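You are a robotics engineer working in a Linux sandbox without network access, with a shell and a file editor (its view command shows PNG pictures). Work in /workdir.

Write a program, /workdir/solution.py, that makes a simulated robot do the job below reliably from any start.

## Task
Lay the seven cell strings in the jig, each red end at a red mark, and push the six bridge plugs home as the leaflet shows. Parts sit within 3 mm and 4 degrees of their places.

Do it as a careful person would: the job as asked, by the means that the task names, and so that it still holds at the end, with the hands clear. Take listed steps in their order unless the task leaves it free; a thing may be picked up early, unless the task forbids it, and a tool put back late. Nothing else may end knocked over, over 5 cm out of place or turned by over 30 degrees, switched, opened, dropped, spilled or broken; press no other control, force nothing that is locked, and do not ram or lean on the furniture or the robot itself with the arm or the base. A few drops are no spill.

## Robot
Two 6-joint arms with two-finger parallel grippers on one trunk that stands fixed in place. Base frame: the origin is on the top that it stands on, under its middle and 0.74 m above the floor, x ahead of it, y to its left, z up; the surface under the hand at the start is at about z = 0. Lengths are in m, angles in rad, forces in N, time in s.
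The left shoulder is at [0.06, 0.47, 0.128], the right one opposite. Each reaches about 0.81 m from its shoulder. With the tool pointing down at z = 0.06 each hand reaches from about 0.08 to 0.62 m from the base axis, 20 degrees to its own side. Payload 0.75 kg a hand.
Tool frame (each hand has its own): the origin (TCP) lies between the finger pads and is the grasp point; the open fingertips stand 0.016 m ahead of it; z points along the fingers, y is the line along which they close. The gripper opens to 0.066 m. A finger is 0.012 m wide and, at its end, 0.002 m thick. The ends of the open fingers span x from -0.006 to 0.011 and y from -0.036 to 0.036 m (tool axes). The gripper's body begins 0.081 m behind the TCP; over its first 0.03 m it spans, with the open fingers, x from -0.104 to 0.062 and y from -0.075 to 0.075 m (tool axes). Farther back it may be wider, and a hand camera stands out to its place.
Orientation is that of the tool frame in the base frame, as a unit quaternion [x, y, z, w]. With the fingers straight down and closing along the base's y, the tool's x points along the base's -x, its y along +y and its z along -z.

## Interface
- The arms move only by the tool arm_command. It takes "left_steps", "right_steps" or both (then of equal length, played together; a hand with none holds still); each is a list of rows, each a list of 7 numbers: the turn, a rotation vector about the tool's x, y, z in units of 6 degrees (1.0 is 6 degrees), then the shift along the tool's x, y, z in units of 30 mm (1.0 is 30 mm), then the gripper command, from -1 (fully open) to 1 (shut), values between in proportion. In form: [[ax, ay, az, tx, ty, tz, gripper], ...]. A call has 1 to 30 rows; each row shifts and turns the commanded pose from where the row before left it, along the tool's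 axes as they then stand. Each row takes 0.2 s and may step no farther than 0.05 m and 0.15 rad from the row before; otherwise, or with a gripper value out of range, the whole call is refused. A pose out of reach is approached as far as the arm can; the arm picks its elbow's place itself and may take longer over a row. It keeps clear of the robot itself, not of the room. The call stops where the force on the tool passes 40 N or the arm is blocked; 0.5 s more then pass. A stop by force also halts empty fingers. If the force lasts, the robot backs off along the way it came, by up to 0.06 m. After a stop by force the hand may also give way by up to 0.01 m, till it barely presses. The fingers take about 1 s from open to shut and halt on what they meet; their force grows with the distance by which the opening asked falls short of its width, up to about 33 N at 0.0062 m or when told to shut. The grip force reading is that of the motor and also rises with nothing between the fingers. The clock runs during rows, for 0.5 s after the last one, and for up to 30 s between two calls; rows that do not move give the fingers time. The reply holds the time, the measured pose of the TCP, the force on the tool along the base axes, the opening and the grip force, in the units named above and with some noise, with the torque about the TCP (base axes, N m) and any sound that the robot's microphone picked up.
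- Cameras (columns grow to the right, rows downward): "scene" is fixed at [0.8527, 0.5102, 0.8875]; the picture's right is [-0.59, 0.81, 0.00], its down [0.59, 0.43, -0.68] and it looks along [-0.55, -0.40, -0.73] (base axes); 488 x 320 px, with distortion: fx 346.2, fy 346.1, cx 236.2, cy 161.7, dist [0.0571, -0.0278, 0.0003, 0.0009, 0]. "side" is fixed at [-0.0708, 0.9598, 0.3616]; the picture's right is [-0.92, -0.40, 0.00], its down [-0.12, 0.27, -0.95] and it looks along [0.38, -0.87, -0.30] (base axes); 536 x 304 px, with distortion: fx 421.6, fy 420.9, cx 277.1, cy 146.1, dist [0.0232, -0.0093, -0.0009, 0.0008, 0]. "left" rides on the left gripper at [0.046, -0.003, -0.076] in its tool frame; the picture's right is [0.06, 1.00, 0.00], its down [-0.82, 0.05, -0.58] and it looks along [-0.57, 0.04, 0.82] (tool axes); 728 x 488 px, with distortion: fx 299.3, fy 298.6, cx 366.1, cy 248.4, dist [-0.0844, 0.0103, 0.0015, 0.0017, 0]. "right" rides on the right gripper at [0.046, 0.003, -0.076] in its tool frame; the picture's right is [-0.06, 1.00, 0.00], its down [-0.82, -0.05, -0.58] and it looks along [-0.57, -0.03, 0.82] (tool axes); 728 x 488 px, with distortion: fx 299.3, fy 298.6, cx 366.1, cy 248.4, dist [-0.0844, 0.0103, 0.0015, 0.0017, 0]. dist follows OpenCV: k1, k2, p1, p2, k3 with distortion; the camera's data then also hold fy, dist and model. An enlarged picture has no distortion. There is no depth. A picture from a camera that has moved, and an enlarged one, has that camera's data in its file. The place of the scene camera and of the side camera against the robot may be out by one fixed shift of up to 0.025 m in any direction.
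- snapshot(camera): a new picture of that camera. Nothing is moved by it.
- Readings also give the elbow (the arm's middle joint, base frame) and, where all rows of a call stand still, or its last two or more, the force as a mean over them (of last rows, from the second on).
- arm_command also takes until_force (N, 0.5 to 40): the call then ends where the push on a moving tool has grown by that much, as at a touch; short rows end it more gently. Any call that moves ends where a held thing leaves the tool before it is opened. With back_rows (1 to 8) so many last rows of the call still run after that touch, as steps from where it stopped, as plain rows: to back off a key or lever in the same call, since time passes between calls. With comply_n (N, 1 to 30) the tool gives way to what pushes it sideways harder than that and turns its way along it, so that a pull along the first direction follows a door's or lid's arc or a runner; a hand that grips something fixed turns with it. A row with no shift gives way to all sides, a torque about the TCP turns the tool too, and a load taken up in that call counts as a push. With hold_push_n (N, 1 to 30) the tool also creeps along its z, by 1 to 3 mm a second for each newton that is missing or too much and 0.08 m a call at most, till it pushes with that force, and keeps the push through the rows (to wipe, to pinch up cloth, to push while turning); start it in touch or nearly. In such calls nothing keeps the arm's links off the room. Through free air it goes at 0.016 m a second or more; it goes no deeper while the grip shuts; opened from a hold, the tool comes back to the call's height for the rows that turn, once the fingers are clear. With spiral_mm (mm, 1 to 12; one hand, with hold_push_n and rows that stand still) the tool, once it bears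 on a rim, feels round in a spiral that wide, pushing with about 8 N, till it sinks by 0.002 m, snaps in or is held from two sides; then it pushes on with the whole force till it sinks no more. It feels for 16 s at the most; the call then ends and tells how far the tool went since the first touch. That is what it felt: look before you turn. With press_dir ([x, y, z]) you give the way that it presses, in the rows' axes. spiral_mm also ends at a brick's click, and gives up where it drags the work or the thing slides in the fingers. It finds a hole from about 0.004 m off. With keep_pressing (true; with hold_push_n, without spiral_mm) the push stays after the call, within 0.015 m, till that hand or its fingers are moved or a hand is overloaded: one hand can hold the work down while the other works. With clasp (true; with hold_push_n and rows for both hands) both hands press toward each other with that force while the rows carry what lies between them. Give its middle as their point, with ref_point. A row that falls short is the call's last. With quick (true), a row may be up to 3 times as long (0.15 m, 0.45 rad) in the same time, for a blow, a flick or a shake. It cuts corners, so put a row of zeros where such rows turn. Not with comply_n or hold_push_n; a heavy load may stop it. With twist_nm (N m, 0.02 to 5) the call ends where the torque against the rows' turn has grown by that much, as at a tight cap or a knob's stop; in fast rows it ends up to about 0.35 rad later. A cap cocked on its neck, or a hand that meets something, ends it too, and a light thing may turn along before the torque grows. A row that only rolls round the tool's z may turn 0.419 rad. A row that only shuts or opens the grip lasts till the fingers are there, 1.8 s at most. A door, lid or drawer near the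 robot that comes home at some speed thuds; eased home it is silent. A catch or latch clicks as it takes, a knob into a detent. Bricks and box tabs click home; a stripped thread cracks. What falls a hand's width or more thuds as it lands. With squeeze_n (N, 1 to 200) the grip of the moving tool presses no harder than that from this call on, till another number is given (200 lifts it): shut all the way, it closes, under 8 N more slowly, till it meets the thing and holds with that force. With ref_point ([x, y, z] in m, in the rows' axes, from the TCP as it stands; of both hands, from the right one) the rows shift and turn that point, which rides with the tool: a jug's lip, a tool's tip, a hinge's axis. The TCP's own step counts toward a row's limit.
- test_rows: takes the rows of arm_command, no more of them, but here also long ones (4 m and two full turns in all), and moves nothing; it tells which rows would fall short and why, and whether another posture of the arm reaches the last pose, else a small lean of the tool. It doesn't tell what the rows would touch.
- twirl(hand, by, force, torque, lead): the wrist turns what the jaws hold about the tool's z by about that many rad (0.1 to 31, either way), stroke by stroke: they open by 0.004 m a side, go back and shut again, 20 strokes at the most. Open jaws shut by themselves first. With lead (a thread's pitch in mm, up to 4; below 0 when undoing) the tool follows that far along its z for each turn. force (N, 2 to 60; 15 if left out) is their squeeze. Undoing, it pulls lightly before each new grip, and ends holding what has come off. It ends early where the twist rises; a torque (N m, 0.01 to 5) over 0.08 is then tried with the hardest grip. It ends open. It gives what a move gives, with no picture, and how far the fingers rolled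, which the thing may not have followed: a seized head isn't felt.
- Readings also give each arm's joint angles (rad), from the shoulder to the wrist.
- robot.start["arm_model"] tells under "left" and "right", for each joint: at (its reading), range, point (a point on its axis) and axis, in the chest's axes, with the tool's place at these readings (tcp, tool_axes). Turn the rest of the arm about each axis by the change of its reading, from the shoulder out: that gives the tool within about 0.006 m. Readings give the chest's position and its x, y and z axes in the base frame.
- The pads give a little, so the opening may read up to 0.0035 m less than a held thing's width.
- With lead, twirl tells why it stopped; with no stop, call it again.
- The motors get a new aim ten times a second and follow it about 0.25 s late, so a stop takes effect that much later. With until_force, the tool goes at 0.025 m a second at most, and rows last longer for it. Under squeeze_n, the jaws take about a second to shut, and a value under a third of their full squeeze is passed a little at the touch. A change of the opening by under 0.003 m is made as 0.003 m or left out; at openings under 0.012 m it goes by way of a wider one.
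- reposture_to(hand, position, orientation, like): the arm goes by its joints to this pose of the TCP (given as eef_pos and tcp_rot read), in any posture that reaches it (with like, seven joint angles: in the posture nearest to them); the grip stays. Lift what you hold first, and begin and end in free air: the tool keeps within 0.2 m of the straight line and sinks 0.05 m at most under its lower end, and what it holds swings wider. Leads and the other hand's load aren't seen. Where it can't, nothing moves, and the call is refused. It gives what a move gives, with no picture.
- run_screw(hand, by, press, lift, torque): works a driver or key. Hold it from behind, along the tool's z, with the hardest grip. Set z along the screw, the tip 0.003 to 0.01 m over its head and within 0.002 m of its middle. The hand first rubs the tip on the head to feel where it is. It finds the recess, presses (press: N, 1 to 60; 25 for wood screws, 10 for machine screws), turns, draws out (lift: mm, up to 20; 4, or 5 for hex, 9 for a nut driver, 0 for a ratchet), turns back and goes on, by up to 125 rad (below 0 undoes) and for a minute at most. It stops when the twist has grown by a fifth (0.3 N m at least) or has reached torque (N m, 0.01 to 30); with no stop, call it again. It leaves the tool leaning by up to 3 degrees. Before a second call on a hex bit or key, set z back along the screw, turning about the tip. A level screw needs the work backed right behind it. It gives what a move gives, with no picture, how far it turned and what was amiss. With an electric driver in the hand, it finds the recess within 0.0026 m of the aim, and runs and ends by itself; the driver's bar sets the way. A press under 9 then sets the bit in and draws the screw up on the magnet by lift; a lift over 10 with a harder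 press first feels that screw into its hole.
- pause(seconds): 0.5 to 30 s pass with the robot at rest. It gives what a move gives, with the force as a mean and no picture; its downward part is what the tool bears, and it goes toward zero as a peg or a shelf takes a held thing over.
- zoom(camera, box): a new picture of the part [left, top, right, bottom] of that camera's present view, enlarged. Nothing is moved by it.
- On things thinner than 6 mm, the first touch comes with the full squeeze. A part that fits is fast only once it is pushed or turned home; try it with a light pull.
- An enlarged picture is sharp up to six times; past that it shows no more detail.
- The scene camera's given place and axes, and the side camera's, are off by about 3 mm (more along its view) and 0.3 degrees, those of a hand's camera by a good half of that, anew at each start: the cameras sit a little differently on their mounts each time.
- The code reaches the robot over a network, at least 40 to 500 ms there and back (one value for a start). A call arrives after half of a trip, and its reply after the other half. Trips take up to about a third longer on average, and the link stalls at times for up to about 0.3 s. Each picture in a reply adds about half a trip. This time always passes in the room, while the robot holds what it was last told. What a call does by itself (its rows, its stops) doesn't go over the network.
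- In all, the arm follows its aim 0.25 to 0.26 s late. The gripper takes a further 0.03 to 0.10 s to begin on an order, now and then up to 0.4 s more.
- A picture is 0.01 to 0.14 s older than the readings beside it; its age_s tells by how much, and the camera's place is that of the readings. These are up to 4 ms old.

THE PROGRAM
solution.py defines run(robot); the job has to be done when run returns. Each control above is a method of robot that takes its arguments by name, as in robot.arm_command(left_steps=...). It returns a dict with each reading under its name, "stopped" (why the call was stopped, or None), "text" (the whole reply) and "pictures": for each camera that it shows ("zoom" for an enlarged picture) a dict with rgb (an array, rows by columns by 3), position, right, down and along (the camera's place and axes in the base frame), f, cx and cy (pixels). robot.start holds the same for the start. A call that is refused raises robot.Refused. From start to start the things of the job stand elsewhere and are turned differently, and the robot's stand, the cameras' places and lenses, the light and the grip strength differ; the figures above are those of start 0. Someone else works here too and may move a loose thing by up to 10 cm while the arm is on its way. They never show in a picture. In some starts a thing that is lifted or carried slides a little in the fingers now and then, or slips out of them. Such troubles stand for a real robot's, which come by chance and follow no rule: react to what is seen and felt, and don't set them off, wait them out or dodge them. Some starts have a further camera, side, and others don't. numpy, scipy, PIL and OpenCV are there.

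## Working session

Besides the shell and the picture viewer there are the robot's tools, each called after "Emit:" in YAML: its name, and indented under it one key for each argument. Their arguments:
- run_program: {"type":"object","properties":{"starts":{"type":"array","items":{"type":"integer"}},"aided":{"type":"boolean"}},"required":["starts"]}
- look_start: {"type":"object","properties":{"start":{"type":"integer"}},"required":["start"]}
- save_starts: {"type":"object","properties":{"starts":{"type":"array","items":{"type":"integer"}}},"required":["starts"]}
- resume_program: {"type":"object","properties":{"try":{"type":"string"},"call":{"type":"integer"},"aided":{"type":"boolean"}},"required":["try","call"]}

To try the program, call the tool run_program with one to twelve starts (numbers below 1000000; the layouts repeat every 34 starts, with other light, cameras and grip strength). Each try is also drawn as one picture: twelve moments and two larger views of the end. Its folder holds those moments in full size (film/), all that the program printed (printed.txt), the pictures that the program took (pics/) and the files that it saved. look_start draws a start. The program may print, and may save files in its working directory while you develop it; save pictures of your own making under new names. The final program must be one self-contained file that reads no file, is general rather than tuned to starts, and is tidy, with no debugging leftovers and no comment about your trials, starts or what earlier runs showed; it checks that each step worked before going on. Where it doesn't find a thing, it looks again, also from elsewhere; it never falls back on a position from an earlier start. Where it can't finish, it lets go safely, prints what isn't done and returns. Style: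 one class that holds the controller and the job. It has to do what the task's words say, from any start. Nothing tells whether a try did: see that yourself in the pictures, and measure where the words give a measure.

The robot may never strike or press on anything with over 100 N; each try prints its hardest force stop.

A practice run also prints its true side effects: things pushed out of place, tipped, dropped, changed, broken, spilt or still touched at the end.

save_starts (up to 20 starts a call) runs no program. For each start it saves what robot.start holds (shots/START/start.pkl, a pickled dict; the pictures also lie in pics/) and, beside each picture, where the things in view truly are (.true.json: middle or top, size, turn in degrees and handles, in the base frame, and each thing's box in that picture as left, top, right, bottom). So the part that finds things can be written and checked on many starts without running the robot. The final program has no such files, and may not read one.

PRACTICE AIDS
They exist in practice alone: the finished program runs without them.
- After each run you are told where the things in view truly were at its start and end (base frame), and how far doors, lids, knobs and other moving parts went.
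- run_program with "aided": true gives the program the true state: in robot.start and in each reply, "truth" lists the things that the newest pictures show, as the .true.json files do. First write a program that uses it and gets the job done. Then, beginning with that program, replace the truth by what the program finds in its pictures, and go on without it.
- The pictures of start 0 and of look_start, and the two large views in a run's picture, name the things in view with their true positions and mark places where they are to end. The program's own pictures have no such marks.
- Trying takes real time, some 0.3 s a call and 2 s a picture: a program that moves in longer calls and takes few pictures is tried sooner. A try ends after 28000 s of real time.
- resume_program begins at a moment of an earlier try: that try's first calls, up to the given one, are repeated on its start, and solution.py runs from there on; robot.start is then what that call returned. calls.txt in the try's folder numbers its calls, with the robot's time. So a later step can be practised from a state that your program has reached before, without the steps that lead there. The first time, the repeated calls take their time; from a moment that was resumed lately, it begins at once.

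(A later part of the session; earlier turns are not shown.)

View /workdir/v/m.png

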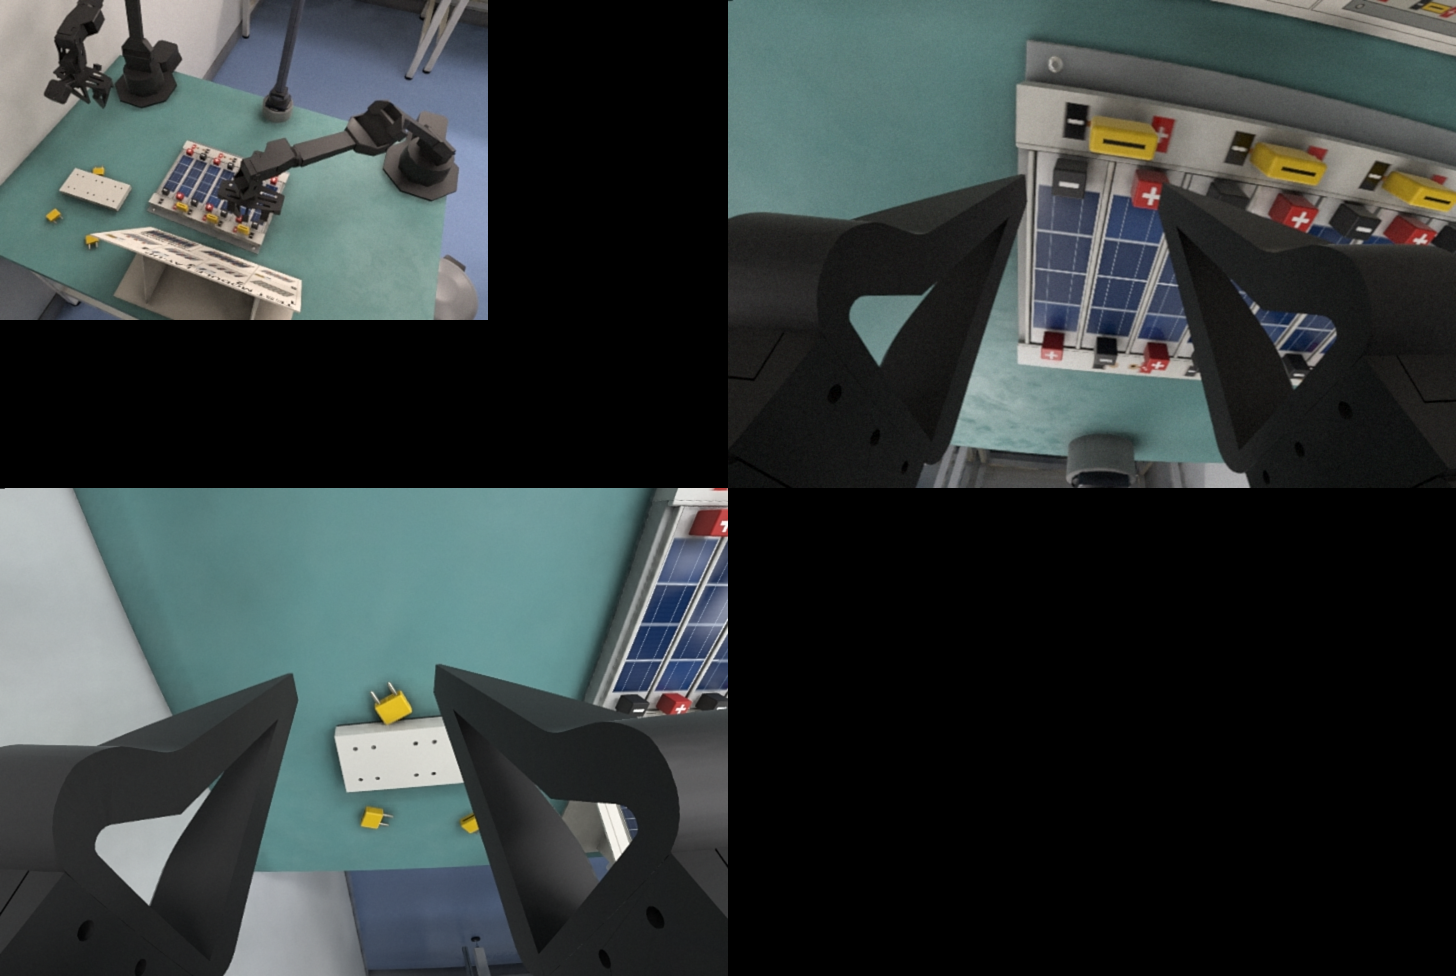

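Emit:
run_program:
  starts: [35,53,54,55,56,58,60,62,63,64,65,66]

```text
start 35: the program ran to its end; ended at 1152 s after 721 calls; force stops 0; side effects: none; picture: runs/043_start35/film.png
truly, at the start (base frame, m): short cell string middle [0.323, 0.459, 0.011], turned 88.0 degrees; short cell string middle [0.314, 0.376, 0.011], turned 96.0 degrees; short cell string middle [0.235, 0.296, 0.011], turned 88.0 degrees; short cell string middle [0.194, 0.222, 0.011], turned -87.0 degrees; short cell string middle [0.279, -0.216, 0.011], turned 96.0 degrees; short cell string middle [0.262, -0.32, 0.011], turned -96.0 degrees; short cell string middle [0.262, -0.488, 0.011], turned -141.0 degrees; bridge plug middle [0.422, -0.277, 0.027], turned -89.0 degrees; bridge plug middle [0.566, -0.222, 0.006], turned -86.0 degrees; bridge plug middle [0.423, -0.339, 0.027], turned -89.0 degrees; bridge plug middle [0.494, -0.189, 0.006], turned -131.0 degrees; bridge plug middle [0.425, -0.401, 0.027], turned -89.0 degrees; bridge plug middle [0.606, -0.293, 0.006], turned 167.0 degrees; bridge plug holder middle [0.445, -0.339, 0.011], turned -89.0 degrees; leaflet middle [0.57, 0.183, 0.133], turned -89.0 degrees
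truly, at the end (base frame, m): short cell string middle [0.31, 0.092, 0.029], turned -90.0 degrees; short cell string middle [0.311, 0.136, 0.029], turned 90.0 degrees; short cell string middle [0.31, 0.002, 0.029], turned -90.0 degrees; short cell string middle [0.31, 0.047, 0.029], turned 90.0 degrees; short cell string middle [0.309, -0.043, 0.029], turned 90.0 degrees; short cell string middle [0.31, -0.133, 0.029], turned 90.0 degrees; short cell string middle [0.31, -0.088, 0.029], turned -90.0 degrees; bridge plug middle [0.414, 0.115, 0.028], turned -90.0 degrees; bridge plug middle [0.206, -0.111, 0.028], turned 90.0 degrees; bridge plug middle [0.414, 0.024, 0.028], turned -90.0 degrees; bridge plug middle [0.206, -0.021, 0.028], turned -90.0 degrees; bridge plug middle [0.414, -0.065, 0.028], turned -90.0 degrees; bridge plug middle [0.206, 0.07, 0.028], turned -90.0 degrees; bridge plug holder middle [0.445, -0.34, 0.011], turned -89.0 degrees; leaflet middle [0.57, 0.183, 0.133], turned -89.0 degrees
All strings are laid and all plugs are home.
{'survey': 2, 'fill': 13, 'pick': 19, 'put': 17, 'find_lost': 1, 'inspect': 2, 'insert': 7, 'push_home': 6} 229 pics

start 53: the program ran to its end; ended at 1176 s after 707 calls; force stops 0; side effects: none; picture: runs/043_start53/film.png
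truly, at the start (base frame, m): short cell string middle [0.293, 0.443, 0.011], turned -111.0 degrees; short cell string middle [0.279, 0.343, 0.011], turned 83.0 degrees; short cell string middle [0.21, 0.22, 0.011], turned 105.0 degrees; short cell string middle [0.426, 0.221, 0.011], turned -91.0 degrees; short cell string middle [0.306, -0.264, 0.011], turned 85.0 degrees; short cell string middle [0.343, -0.34, 0.011], turned -89.0 degrees; short cell string middle [0.311, -0.489, 0.011], turned -39.0 degrees; bridge plug middle [0.472, -0.285, 0.027], turned -88.0 degrees; bridge plug middle [0.687, -0.198, 0.006], turned 3.0 degrees; bridge plug middle [0.474, -0.347, 0.027], turned -88.0 degrees; bridge plug middle [0.607, -0.302, 0.006], turned 168.0 degrees; bridge plug middle [0.474, -0.508, 0.006], turned 29.0 degrees; bridge plug middle [0.691, -0.349, 0.006], turned 106.0 degrees; bridge plug holder middle [0.496, -0.346, 0.011], turned -88.0 degrees; leaflet middle [0.637, 0.072, 0.133], turned -90.0 degrees
truly, at the end (base frame, m): short cell string middle [0.36, 0.043, 0.029], turned -90.0 degrees; short cell string middle [0.36, 0.086, 0.029], turned 90.0 degrees; short cell string middle [0.36, -0.004, 0.029], turned 90.0 degrees; short cell string middle [0.36, -0.047, 0.029], turned -90.0 degrees; short cell string middle [0.36, -0.092, 0.029], turned 90.0 degrees; short cell string middle [0.359, -0.182, 0.029], turned 90.0 degrees; short cell string middle [0.36, -0.139, 0.029], turned -90.0 degrees; bridge plug middle [0.464, -0.025, 0.028], turned -90.0 degrees; bridge plug middle [0.256, 0.02, 0.028], turned 90.0 degrees; bridge plug middle [0.464, -0.116, 0.028], turned -90.0 degrees; bridge plug middle [0.256, -0.161, 0.028], turned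 -90.0 degrees; bridge plug middle [0.464, 0.065, 0.028], turned 90.0 degrees; bridge plug middle [0.256, -0.071, 0.028], turned -90.0 degrees; bridge plug holder middle [0.496, -0.346, 0.011], turned -88.0 degrees
All strings are laid and all plugs are home.
{'survey': 1, 'fill': 13, 'pick': 16, 'put': 16, 'inspect': 2, 'insert': 6, 'push_home': 6, 'drag': 1} 216 pics

start 54: the program ran to its end; ended at 1077 s after 672 calls; force stops 0; side effects: none; picture: runs/043_start54/film.png
truly, at the start (base frame, m): short cell string middle [0.326, 0.429, 0.011], turned 62.0 degrees; short cell string middle [0.403, 0.306, 0.011], turned 90.0 degrees; short cell string middle [0.343, 0.244, 0.011], turned 91.0 degrees; short cell string middle [0.399, 0.17, 0.011], turned -101.0 degrees; short cell string middle [0.291, -0.265, 0.011], turned -94.0 degrees; short cell string middle [0.25, -0.355, 0.011], turned -87.0 degrees; short cell string middle [0.265, -0.543, 0.011], turned -72.0 degrees; bridge plug middle [0.478, -0.301, 0.027], turned -90.0 degrees; bridge plug middle [0.537, -0.187, 0.006], turned -173.0 degrees; bridge plug middle [0.478, -0.363, 0.027], turned -90.0 degrees; bridge plug middle [0.591, -0.35, 0.006], turned -115.0 degrees; bridge plug middle [0.39, -0.442, 0.006], turned -51.0 degrees; bridge plug middle [0.482, -0.548, 0.006], turned -84.0 degrees; bridge plug holder middle [0.5, -0.363, 0.011], turned -90.0 degrees
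truly, at the end (base frame, m): short cell string middle [0.361, 0.042, 0.029], turned -90.0 degrees; short cell string middle [0.359, -0.002, 0.029], turned 90.0 degrees; short cell string middle [0.36, 0.087, 0.029], turned 90.0 degrees; short cell string middle [0.359, -0.047, 0.029], turned -90.0 degrees; short cell string middle [0.36, -0.183, 0.029], turned 90.0 degrees; short cell string middle [0.36, -0.093, 0.029], turned 90.0 degrees; short cell string middle [0.36, -0.138, 0.029], turned -90.0 degrees; bridge plug middle [0.464, -0.025, 0.028], turned -90.0 degrees; bridge plug middle [0.256, 0.02, 0.028], turned 90.0 degrees; bridge plug middle [0.464, -0.116, 0.028], turned -90.0 degrees; bridge plug middle [0.256, -0.071, 0.028], turned 90.0 degrees; bridge plug middle [0.464, 0.064, 0.028], turned 90.0 degrees; bridge plug middle [0.256, -0.161, 0.028], turned -90.0 degrees; bridge plug holder middle [0.499, -0.363, 0.011], turned -90.0 degrees
All strings are laid and all plugs are home.
{'survey': 1, 'fill': 13, 'pick': 16, 'put': 14, 'inspect': 2, 'insert': 6, 'push_home': 6} 215 pics

start 55: the program ran to its end; ended at 1291 s after 723 calls; force stops 0; side effects: none; picture: runs/043_start55/film.png
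truly, at the start (base frame, m): short cell string middle [0.254, 0.484, 0.011], turned -40.0 degrees; short cell string middle [0.311, 0.367, 0.011], turned 89.0 degrees; short cell string middle [0.268, 0.301, 0.011], turned 96.0 degrees; short cell string middle [0.182, 0.212, 0.011], turned -74.0 degrees; short cell string middle [0.207, -0.226, 0.011], turned 89.0 degrees; short cell string middle [0.306, -0.289, 0.011], turned -92.0 degrees; short cell string middle [0.257, -0.445, 0.011], turned 33.0 degrees; bridge plug middle [0.428, -0.251, 0.027], turned -90.0 degrees; bridge plug middle [0.472, -0.251, 0.027], turned -90.0 degrees; bridge plug middle [0.373, -0.385, 0.006], turned -159.0 degrees; bridge plug middle [0.526, -0.316, 0.006], turned -93.0 degrees; bridge plug middle [0.394, -0.483, 0.006], turned 111.0 degrees; bridge plug middle [0.632, -0.425, 0.006], turned 170.0 degrees; bridge plug holder middle [0.45, -0.313, 0.011], turned -90.0 degrees; leaflet middle [0.572, 0.217, 0.133], turned -88.0 degrees
truly, at the end (base frame, m): short cell string middle [0.31, 0.092, 0.029], turned -90.0 degrees; short cell string middle [0.309, 0.002, 0.029], turned -90.0 degrees; short cell string middle [0.31, 0.137, 0.029], turned 90.0 degrees; short cell string middle [0.31, 0.047, 0.029], turned 90.0 degrees; short cell string middle [0.309, -0.134, 0.029], turned 90.0 degrees; short cell string middle [0.309, -0.043, 0.029], turned 90.0 degrees; short cell string middle [0.31, -0.087, 0.029], turned -90.0 degrees; bridge plug middle [0.414, 0.024, 0.028], turned -90.0 degrees; bridge plug middle [0.414, -0.066, 0.028], turned -90.0 degrees; bridge plug middle [0.206, -0.111, 0.028], turned -90.0 degrees; bridge plug middle [0.206, -0.021, 0.028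], turned -90.0 degrees; bridge plug middle [0.414, 0.115, 0.028], turned 90.0 degrees; bridge plug middle [0.206, 0.07, 0.028], turned -90.0 degrees; bridge plug holder middle [0.45, -0.314, 0.011], turned -90.0 degrees; leaflet middle [0.572, 0.217, 0.133], turned -88.0 degrees
All strings are laid and all plugs are home.
{'survey': 2, 'fill': 13, 'pick': 17, 'put': 16, 'find_lost': 1, 'inspect': 2, 'insert': 6, 'push_home': 6} 227 pics

start 56: the program ran to its end; ended at 1167 s after 688 calls; force stops 0; side effects: none; picture: runs/043_start56/film.png
truly, at the start (base frame, m): short cell string middle [0.294, 0.488, 0.011], turned 141.0 degrees; short cell string middle [0.352, 0.364, 0.011], turned 96.0 degrees; short cell string middle [0.299, 0.293, 0.011], turned 92.0 degrees; short cell string middle [0.259, 0.222, 0.011], turned -83.0 degrees; short cell string middle [0.286, -0.224, 0.011], turned 85.0 degrees; short cell string middle [0.221, -0.312, 0.011], turned -82.0 degrees; short cell string middle [0.338, -0.475, 0.011], turned -179.0 degrees; bridge plug middle [0.412, -0.203, 0.006], turned -74.0 degrees; bridge plug middle [0.57, -0.204, 0.006], turned -119.0 degrees; bridge plug middle [0.428, -0.313, 0.027], turned -90.0 degrees; bridge plug middle [0.555, -0.315, 0.006], turned 33.0 degrees; bridge plug middle [0.368, -0.341, 0.006], turned -96.0 degrees; bridge plug middle [0.635, -0.262, 0.006], turned 178.0 degrees; leaflet middle [0.582, 0.11, 0.133], turned -88.0 degrees; bridge plug holder middle [0.45, -0.313, 0.011], turned -90.0 degrees
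truly, at the end (base frame, m): short cell string middle [0.31, 0.092, 0.029], turned -90.0 degrees; short cell string middle [0.311, 0.002, 0.029], turned -90.0 degrees; short cell string middle [0.31, 0.047, 0.029], turned 90.0 degrees; short cell string middle [0.31, 0.137, 0.029], turned 90.0 degrees; short cell string middle [0.309, -0.043, 0.029], turned 90.0 degrees; short cell string middle [0.309, -0.133, 0.029], turned 90.0 degrees; short cell string middle [0.31, -0.088, 0.029], turned -90.0 degrees; bridge plug middle [0.206, 0.07, 0.028], turned 90.0 degrees; bridge plug middle [0.206, -0.111, 0.028], turned -90.0 degrees; bridge plug middle [0.414, -0.066, 0.028], turned -90.0 degrees; bridge plug middle [0.414, 0.024, 0.028], turned 90.0 degrees; bridge plug middle [0.414, 0.115, 0.028], turned 90.0 degrees; bridge plug middle [0.206, -0.021, 0.028], turned -90.0 degrees; bridge plug holder middle [0.45, -0.313, 0.011], turned -90.0 degrees; leaflet middle [0.582, 0.11, 0.133], turned -88.0 degrees
All strings are laid and all plugs are home.
{'survey': 1, 'fill': 13, 'pick': 16, 'put': 16, 'inspect': 2, 'insert': 6, 'push_home': 6, 'drag': 1, 'examine': 1} 214 pics

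start 58: the program ran to its end; ended at 1293 s after 744 calls; force stops 0; side effects: none; picture: runs/043_start58/film.png
truly, at the start (base frame, m): short cell string middle [0.336, 0.494, 0.011], turned 11.0 degrees; short cell string middle [0.288, 0.355, 0.011], turned 89.0 degrees; short cell string middle [0.27, 0.293, 0.011], turned 90.0 degrees; short cell string middle [0.248, 0.224, 0.011], turned -84.0 degrees; short cell string middle [0.292, -0.208, 0.011], turned 89.0 degrees; short cell string middle [0.245, -0.286, 0.011], turned -97.0 degrees; short cell string middle [0.301, -0.453, 0.011], turned -29.0 degrees; bridge plug middle [0.504, -0.107, 0.006], turned -100.0 degrees; bridge plug middle [0.633, -0.157, 0.006], turned 55.0 degrees; bridge plug middle [0.386, -0.331, 0.006], turned -77.0 degrees; bridge plug middle [0.582, -0.338, 0.006], turned 175.0 degrees; bridge plug middle [0.4, -0.435, 0.006], turned 41.0 degrees; bridge plug middle [0.575, -0.4, 0.006], turned -100.0 degrees; leaflet middle [0.568, 0.146, 0.133], turned -86.0 degrees; bridge plug holder middle [0.45, -0.313, 0.011], turned -90.0 degrees
truly, at the end (base frame, m): short cell string middle [0.309, 0.092, 0.029], turned -90.0 degrees; short cell string middle [0.309, 0.137, 0.029], turned 90.0 degrees; short cell string middle [0.31, 0.002, 0.029], turned -90.0 degrees; short cell string middle [0.31, 0.046, 0.029], turned 90.0 degrees; short cell string middle [0.309, -0.044, 0.029], turned 90.0 degrees; short cell string middle [0.31, -0.133, 0.029], turned 90.0 degrees; short cell string middle [0.31, -0.088, 0.029], turned -90.0 degrees; bridge plug middle [0.206, -0.021, 0.028], turned -90.0 degrees; bridge plug middle [0.206, 0.07, 0.028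], turned -90.0 degrees; bridge plug middle [0.414, 0.024, 0.028], turned 90.0 degrees; bridge plug middle [0.414, 0.115, 0.028], turned 90.0 degrees; bridge plug middle [0.414, -0.066, 0.028], turned 90.0 degrees; bridge plug middle [0.206, -0.111, 0.028], turned 90.0 degrees; bridge plug holder middle [0.45, -0.313, 0.011], turned -90.0 degrees; leaflet middle [0.568, 0.146, 0.133], turned -86.0 degrees
All strings are laid and all plugs are home.
{'survey': 1, 'fill': 13, 'pick': 18, 'put': 18, 'inspect': 2, 'insert': 6, 'push_home': 6, 'drag': 3} 235 pics

start 60: the program ran to its end; ended at 1124 s after 742 calls; force stops 0; side effects: none; picture: runs/043_start60/film.png
truly, at the start (base frame, m): short cell string middle [0.444, 0.419, 0.011], turned 66.0 degrees; short cell string middle [0.376, 0.311, 0.011], turned 85.0 degrees; short cell string middle [0.343, 0.244, 0.011], turned 91.0 degrees; short cell string middle [0.314, 0.175, 0.011], turned 85.0 degrees; short cell string middle [0.318, -0.268, 0.011], turned 84.0 degrees; short cell string middle [0.329, -0.353, 0.011], turned -94.0 degrees; short cell string middle [0.265, -0.478, 0.011], turned 97.0 degrees; bridge plug middle [0.584, -0.185, 0.006], turned -53.0 degrees; bridge plug middle [0.51, -0.238, 0.006], turned 131.0 degrees; bridge plug middle [0.468, -0.384, 0.027], turned -94.0 degrees; bridge plug middle [0.648, -0.353, 0.006], turned -24.0 degrees; bridge plug middle [0.464, -0.446, 0.027], turned -94.0 degrees; bridge plug middle [0.582, -0.456, 0.006], turned -157.0 degrees; leaflet middle [0.63, 0.105, 0.133], turned -89.0 degrees; bridge plug holder middle [0.49, -0.386, 0.011], turned -94.0 degrees
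truly, at the end (base frame, m): short cell string middle [0.361, 0.086, 0.029], turned 90.0 degrees; short cell string middle [0.36, -0.003, 0.029], turned 90.0 degrees; short cell string middle [0.36, -0.048, 0.029], turned -90.0 degrees; short cell string middle [0.36, 0.041, 0.029], turned -90.0 degrees; short cell string middle [0.359, -0.093, 0.029], turned 90.0 degrees; short cell string middle [0.36, -0.183, 0.029], turned 90.0 degrees; short cell string middle [0.36, -0.138, 0.029], turned -90.0 degrees; bridge plug middle [0.256, -0.071, 0.028], turned 90.0 degrees; bridge plug middle [0.256, 0.02, 0.028], turned 90.0 degrees; bridge plug middle [0.464, -0.026, 0.028], turned -90.0 degrees; bridge plug middle [0.464, 0.064, 0.028], turned 90.0 degrees; bridge plug middle [0.464, -0.116, 0.028], turned -90.0 degrees; bridge plug middle [0.256, -0.161, 0.028], turned 90.0 degrees; bridge plug holder middle [0.489, -0.384, 0.011], turned -95.0 degrees
All strings are laid and all plugs are home.
{'survey': 1, 'fill': 13, 'pick': 15, 'put': 15, 'inspect': 2, 'insert': 6, 'push_home': 7, 'drag': 1} 218 pics

start 62: the program ran to its end; ended at 1183 s after 731 calls; force stops 0; side effects: none; picture: runs/043_start62/film.png
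truly, at the start (base frame, m): short cell string middle [0.273, 0.49, 0.011], turned 139.0 degrees; short cell string middle [0.238, 0.355, 0.011], turned 91.0 degrees; short cell string middle [0.332, 0.29, 0.011], turned 93.0 degrees; short cell string middle [0.253, 0.216, 0.011], turned -86.0 degrees; short cell string middle [0.267, -0.212, 0.011], turned 93.0 degrees; short cell string middle [0.202, -0.312, 0.011], turned -75.0 degrees; short cell string middle [0.24, -0.462, 0.011], turned 147.0 degrees; bridge plug middle [0.41, -0.229, 0.027], turned 63.0 degrees; bridge plug middle [0.544, -0.194, 0.006], turned 57.0 degrees; bridge plug middle [0.428, -0.313, 0.027], turned -90.0 degrees; bridge plug middle [0.541, -0.332, 0.006], turned 113.0 degrees; bridge plug middle [0.459, -0.447, 0.006], turned -159.0 degrees; bridge plug middle [0.627, -0.414, 0.006], turned 6.0 degrees; leaflet middle [0.565, 0.11, 0.133], turned -88.0 degrees; bridge plug holder middle [0.45, -0.313, 0.011], turned -90.0 degrees
truly, at the end (base frame, m): short cell string middle [0.31, 0.136, 0.029], turned 90.0 degrees; short cell string middle [0.31, 0.091, 0.029], turned -90.0 degrees; short cell string middle [0.309, 0.002, 0.029], turned -90.0 degrees; short cell string middle [0.31, 0.046, 0.029], turned 90.0 degrees; short cell string middle [0.309, -0.043, 0.029], turned 90.0 degrees; short cell string middle [0.31, -0.133, 0.029], turned 90.0 degrees; short cell string middle [0.31, -0.088, 0.029], turned -90.0 degrees; bridge plug middle [0.414, -0.065, 0.028], turned -90.0 degrees; bridge plug middle [0.206, 0.07, 0.028], turned -90.0 degrees; bridge plug middle [0.414, 0.024, 0.028], turned -90.0 degrees; bridge plug middle [0.414, 0.115, 0.028], turned 90.0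 degrees; bridge plug middle [0.206, -0.021, 0.028], turned -90.0 degrees; bridge plug middle [0.206, -0.111, 0.028], turned 90.0 degrees; bridge plug holder middle [0.449, -0.314, 0.011], turned -89.0 degrees; leaflet middle [0.565, 0.11, 0.133], turned -88.0 degrees
All strings are laid and all plugs are home.
{'survey': 3, 'fill': 13, 'pick': 18, 'put': 16, 'find_lost': 2, 'inspect': 2, 'insert': 6, 'push_home': 6, 'drag': 1} 224 pics

start 63: the program ran to its end; ended at 1152 s after 676 calls; force stops 0; side effects: none; picture: runs/043_start63/film.png
truly, at the start (base frame, m): short cell string middle [0.283, 0.433, 0.011], turned 140.0 degrees; short cell string middle [0.293, 0.319, 0.011], turned 90.0 degrees; short cell string middle [0.332, 0.247, 0.011], turned 96.0 degrees; short cell string middle [0.285, 0.163, 0.011], turned -84.0 degrees; short cell string middle [0.331, -0.264, 0.011], turned 83.0 degrees; short cell string middle [0.333, -0.341, 0.011], turned -91.0 degrees; short cell string middle [0.292, -0.422, 0.011], turned -96.0 degrees; bridge plug middle [0.456, -0.254, 0.006], turned -116.0 degrees; bridge plug middle [0.526, -0.213, 0.006], turned -26.0 degrees; bridge plug middle [0.478, -0.363, 0.027], turned -90.0 degrees; bridge plug middle [0.604, -0.249, 0.006], turned -154.0 degrees; bridge plug middle [0.478, -0.425, 0.027], turned -90.0 degrees; bridge plug middle [0.648, -0.354, 0.006], turned 30.0 degrees; bridge plug holder middle [0.5, -0.363, 0.011], turned -90.0 degrees; leaflet middle [0.634, 0.063, 0.133], turned -91.0 degrees
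truly, at the end (base frame, m): short cell string middle [0.36, -0.048, 0.029], turned -90.0 degrees; short cell string middle [0.359, 0.042, 0.029], turned -90.0 degrees; short cell string middle [0.36, -0.003, 0.029], turned 90.0 degrees; short cell string middle [0.36, 0.087, 0.029], turned 90.0 degrees; short cell string middle [0.36, -0.093, 0.029], turned 90.0 degrees; short cell string middle [0.361, -0.184, 0.029], turned 90.0 degrees; short cell string middle [0.36, -0.138, 0.029], turned -90.0 degrees; bridge plug middle [0.256, 0.02, 0.028], turned -90.0 degrees; bridge plug middle [0.464, 0.064, 0.028], turned 90.0 degrees; bridge plug middle [0.464, -0.026, 0.028], turned -90.0 degrees; bridge plug middle [0.256, -0.161, 0.028], turned -90.0 degrees; bridge plug middle [0.464, -0.116, 0.028], turned -90.0 degrees; bridge plug middle [0.256, -0.071, 0.028], turned -90.0 degrees; bridge plug holder middle [0.499, -0.363, 0.011], turned -90.0 degrees
All strings are laid and all plugs are home.
{'survey': 1, 'fill': 13, 'pick': 17, 'put': 16, 'inspect': 2, 'insert': 6, 'push_home': 6} 210 pics

start 64: the program ran to its end; ended at 1191 s after 692 calls; force stops 0; side effects: none; picture: runs/043_start64/film.png
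truly, at the start (base frame, m): short cell string middle [0.206, 0.495, 0.011], turned -16.0 degrees; short cell string middle [0.351, 0.408, 0.011], turned 78.0 degrees; short cell string middle [0.205, 0.306, 0.011], turned 99.0 degrees; short cell string middle [0.224, 0.215, 0.011], turned -91.0 degrees; short cell string middle [0.252, -0.224, 0.011], turned 87.0 degrees; short cell string middle [0.283, -0.315, 0.011], turned -92.0 degrees; short cell string middle [0.289, -0.447, 0.011], turned -52.0 degrees; bridge plug middle [0.428, -0.251, 0.027], turned -90.0 degrees; bridge plug middle [0.563, -0.195, 0.006], turned 19.0 degrees; bridge plug middle [0.428, -0.313, 0.027], turned -90.0 degrees; bridge plug middle [0.644, -0.277, 0.006], turned 152.0 degrees; bridge plug middle [0.479, -0.471, 0.006], turned -113.0 degrees; bridge plug middle [0.581, -0.424, 0.006], turned 49.0 degrees; leaflet middle [0.571, 0.086, 0.133], turned -85.0 degrees; bridge plug holder middle [0.45, -0.313, 0.011], turned -90.0 degrees
truly, at the end (base frame, m): short cell string middle [0.31, 0.137, 0.029], turned 90.0 degrees; short cell string middle [0.311, 0.092, 0.029], turned -90.0 degrees; short cell string middle [0.31, 0.001, 0.029], turned -90.0 degrees; short cell string middle [0.311, 0.046, 0.029], turned 90.0 degrees; short cell string middle [0.309, -0.043, 0.029], turned 90.0 degrees; short cell string middle [0.31, -0.133, 0.029], turned 90.0 degrees; short cell string middle [0.31, -0.087, 0.029], turned -90.0 degrees; bridge plug middle [0.414, 0.024, 0.028], turned -90.0 degrees; bridge plug middle [0.206, -0.111, 0.028], turned -90.0 degrees; bridge plug middle [0.414, -0.066, 0.028], turned -90.0 degrees; bridge plug middle [0.206, 0.07, 0.028],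 turned -90.0 degrees; bridge plug middle [0.414, 0.115, 0.028], turned 90.0 degrees; bridge plug middle [0.206, -0.021, 0.028], turned -90.0 degrees; bridge plug holder middle [0.45, -0.312, 0.011], turned -90.0 degrees; leaflet middle [0.571, 0.086, 0.133], turned -85.0 degrees
All strings are laid and all plugs are home.
{'survey': 1, 'fill': 13, 'pick': 16, 'put': 16, 'inspect': 2, 'insert': 6, 'push_home': 7} 203 pics

start 65: the program ran to its end; ended at 1107 s after 693 calls; force stops 0; side effects: none; picture: runs/043_start65/film.png
truly, at the start (base frame, m): short cell string middle [0.297, 0.431, 0.011], turned 127.0 degrees; short cell string middle [0.364, 0.313, 0.011], turned 83.0 degrees; short cell string middle [0.328, 0.229, 0.011], turned 88.0 degrees; short cell string middle [0.279, 0.152, 0.011], turned 81.0 degrees; short cell string middle [0.227, -0.27, 0.011], turned 90.0 degrees; short cell string middle [0.325, -0.337, 0.011], turned -93.0 degrees; short cell string middle [0.295, -0.437, 0.011], turned -85.0 degrees; bridge plug middle [0.558, -0.213, 0.006], turned -30.0 degrees; bridge plug middle [0.631, -0.293, 0.006], turned 168.0 degrees; bridge plug middle [0.467, -0.356, 0.027], turned -88.0 degrees; bridge plug middle [0.616, -0.356, 0.006], turned -36.0 degrees; bridge plug middle [0.469, -0.418, 0.027], turned -88.0 degrees; bridge plug middle [0.64, -0.452, 0.006], turned -81.0 degrees; leaflet middle [0.632, 0.053, 0.133], turned -91.0 degrees; bridge plug holder middle [0.489, -0.355, 0.011], turned -88.0 degrees
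truly, at the end (base frame, m): short cell string middle [0.36, 0.042, 0.029], turned -90.0 degrees; short cell string middle [0.359, -0.003, 0.029], turned 90.0 degrees; short cell string middle [0.359, -0.048, 0.029], turned -90.0 degrees; short cell string middle [0.36, 0.087, 0.029], turned 90.0 degrees; short cell string middle [0.36, -0.093, 0.029], turned 90.0 degrees; short cell string middle [0.359, -0.182, 0.029], turned 90.0 degrees; short cell string middle [0.36, -0.138, 0.029], turned -91.0 degrees; bridge plug middle [0.464, 0.064, 0.028], turned 90.0 degrees; bridge plug middle [0.256, 0.019, 0.028], turned -90.0 degrees; bridge plug middle [0.464, -0.026, 0.028], turned -90.0 degrees; bridge plug middle [0.256, -0.161, 0.028], turned -90.0 degrees; bridge plug middle [0.464, -0.116, 0.028], turned -90.0 degrees; bridge plug middle [0.256, -0.071, 0.028], turned 90.0 degrees; bridge plug holder middle [0.488, -0.356, 0.011], turned -88.0 degrees
All strings are laid and all plugs are home.
{'survey': 2, 'fill': 13, 'pick': 17, 'put': 18, 'find_lost': 1, 'inspect': 2, 'insert': 7, 'push_home': 6} 213 pics

start 66: the program ran to its end; ended at 1456 s after 800 calls; force stops 0; side effects: none; picture: runs/043_start66/film.png
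truly, at the start (base frame, m): short cell string middle [0.455, 0.408, 0.011], turned -72.0 degrees; short cell string middle [0.358, 0.309, 0.011], turned 91.0 degrees; short cell string middle [0.332, 0.25, 0.011], turned 91.0 degrees; short cell string middle [0.279, 0.173, 0.011], turned -81.0 degrees; short cell string middle [0.315, -0.266, 0.011], turned 82.0 degrees; short cell string middle [0.312, -0.336, 0.011], turned -92.0 degrees; short cell string middle [0.246, -0.487, 0.011], turned -130.0 degrees; bridge plug middle [0.478, -0.301, 0.027], turned -90.0 degrees; bridge plug middle [0.522, -0.301, 0.027], turned -90.0 degrees; bridge plug middle [0.478, -0.363, 0.027], turned -90.0 degrees; bridge plug middle [0.607, -0.335, 0.006], turned -94.0 degrees; bridge plug middle [0.427, -0.557, 0.006], turned -62.0 degrees; bridge plug middle [0.618, -0.476, 0.006], turned 13.0 degrees; leaflet middle [0.634, 0.046, 0.133], turned -90.0 degrees; bridge plug holder middle [0.5, -0.363, 0.011], turned -90.0 degrees
truly, at the end (base frame, m): short cell string middle [0.36, 0.087, 0.029], turned 90.0 degrees; short cell string middle [0.359, -0.004, 0.029], turned 90.0 degrees; short cell string middle [0.36, -0.048, 0.029], turned -90.0 degrees; short cell string middle [0.361, 0.041, 0.029], turned -90.0 degrees; short cell string middle [0.36, -0.092, 0.029], turned 90.0 degrees; short cell string middle [0.361, -0.183, 0.029], turned 90.0 degrees; short cell string middle [0.359, -0.138, 0.029], turned -90.0 degrees; bridge plug middle [0.464, -0.026, 0.028], turned -90.0 degrees; bridge plug middle [0.464, 0.064, 0.028], turned -90.0 degrees; bridge plug middle [0.464, -0.116, 0.028], turned -90.0 degrees; bridge plug middle [0.256, -0.161, 0.028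], turned 90.0 degrees; bridge plug middle [0.256, -0.071, 0.028], turned -90.0 degrees; bridge plug middle [0.256, 0.02, 0.028], turned 90.0 degrees; bridge plug holder middle [0.498, -0.362, 0.011], turned -90.0 degrees
All strings are laid and all plugs are home.
{'survey': 1, 'fill': 13, 'pick': 15, 'put': 15, 'inspect': 2, 'insert': 6, 'push_home': 6} 255 pics
```

```bash
cd /workdir && ls && cat build.sh && cat sm.sh && diff -r src src_041 && echo same
```

```text
ba.pkl
base.py
build.sh
dev
ed.py
ins.py
jigfit.pkl
job.py
kin.py
m1.py
m2.py
m3.py
m4.py
m5.py
m6.py
mont.py
off.py
pics
runs
shots
sm.sh
solution.py
src
src_036
src_039
src_041
start0
sub.py
t_a.py
t_cal.py
t_cmp.py
t_fr.py
t_fr2.py
t_go.py
t_go2.py
t_go3.py
t_go4.py
t_k.py
t_k2.py
t_leaf.py
t_model.py
t_pin.py
t_pitch.py
t_plan.py
t_play.py
t_play2.py
t_plug.py
t_q.py
t_str.py
t_tau.py
t_v.py
t_wall.py
tr.sh
truth.py
v
#!/bin/bash
# usage: build.sh [dev tail]   -> solution.py
cd /workdir
cat src/[a-y]_*.py > job.py
if [ -n "$1" ]; then cat job.py dev/common.py dev/$1.py > solution.py; else cat job.py src/z_run.py > solution.py; fi
python3 -c "import ast;ast.parse(open('solution.py').read())"
#!/bin/bash
# short summary of oddities in a run
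for r in "$@"; do echo "#### $r"; grep -E "FAIL|detour|NO PLAN|SET DOWN|drag|find_lost|examine|[^s] -> False|stop|thud|low$|add -> .*NEW" runs/$r/trace.txt | grep -v "^ *[0-9.]* *play_rows -> f .*F [-0-9.]*  $" | sed 's/play_rows -> //; s/stops so far[^N]*N//; s/  */ /g' | cut -c1-${W:-140}; done
same
```

```bash
cd /workdir && ./sm.sh 043_start{35,53,54,55,56,58,60,62,63,64,65,66} 2>&1 | head -150
```

```text
#### 043_start35
 436.5 pick -> False w 0.0338
 436.5 find_lost string[235. 293.9 0. ]
 899.1 pick -> False w 0.046
#### 043_start53
1043.3 plan -> NO PLAN
1043.3 drag [ 690.4 -192. 6.1]
#### 043_start54
 609.7 pick -> False w 0.0456
 724.3 pick -> False w 0.0456
 745.8 detour right [ 466.1 -547.3 48.7] [ 269.3 -159.7 76. ] plug 4.3 0.2 0.0
#### 043_start55
 415.3 pick -> False w 0.034
 415.3 find_lost string[ 261.9 -441.2 0. ]
#### 043_start56
1017.2 plan -> NO PLAN
1017.2 drag [ 408.1 -204.6 5.9]
1157.7 measure -> FAIL bad1
1157.7 examine bridge plug 1
#### 043_start58
1069.9 plan -> NO PLAN
1069.9 drag [ 621.5 -154.5 13.7]
1081.0 plan -> NO PLAN
1081.0 drag [640.6 -95.4 6. ]
1107.0 plan -> NO PLAN
1107.0 drag [ 600.4 -159.7 5.8]
#### 043_start60
 956.0 plan -> NO PLAN
 956.0 drag [ 506.5 -230.4 5.8]
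#### 043_start62
 280.1 F [0.6, -1.3, 1.3] stopped in row 7 (left hand): the held thing left the tool; the commanded pose is now the measured one
 280.9 pick -> False w 0.0
 280.9 find_lost string[248.5 215.4 36.6]
1000.4 plan -> NO PLAN
1000.4 drag [ 536.6 -184.8 5.8]
1085.5 pick -> False w 0.0458
1085.5 find_lost plug[99.3 91. 8.3]
#### 043_start63
 135.9 pick -> False w 0.034
#### 043_start64
 631.0 settle -> False off [ 2. -2.2 6.3]
#### 043_start65
 338.5 F [0.0, 0.1, 0.4] stopped in row 12 (left hand): the held thing left the tool; the commanded pose is now the measured one
 339.3 go -> FAILED left [372.5 171.7 92.3] [294.5 -45.7 61.8]
 339.3 find_lost string[319. 126.5 71.9]
#### 043_start66
```

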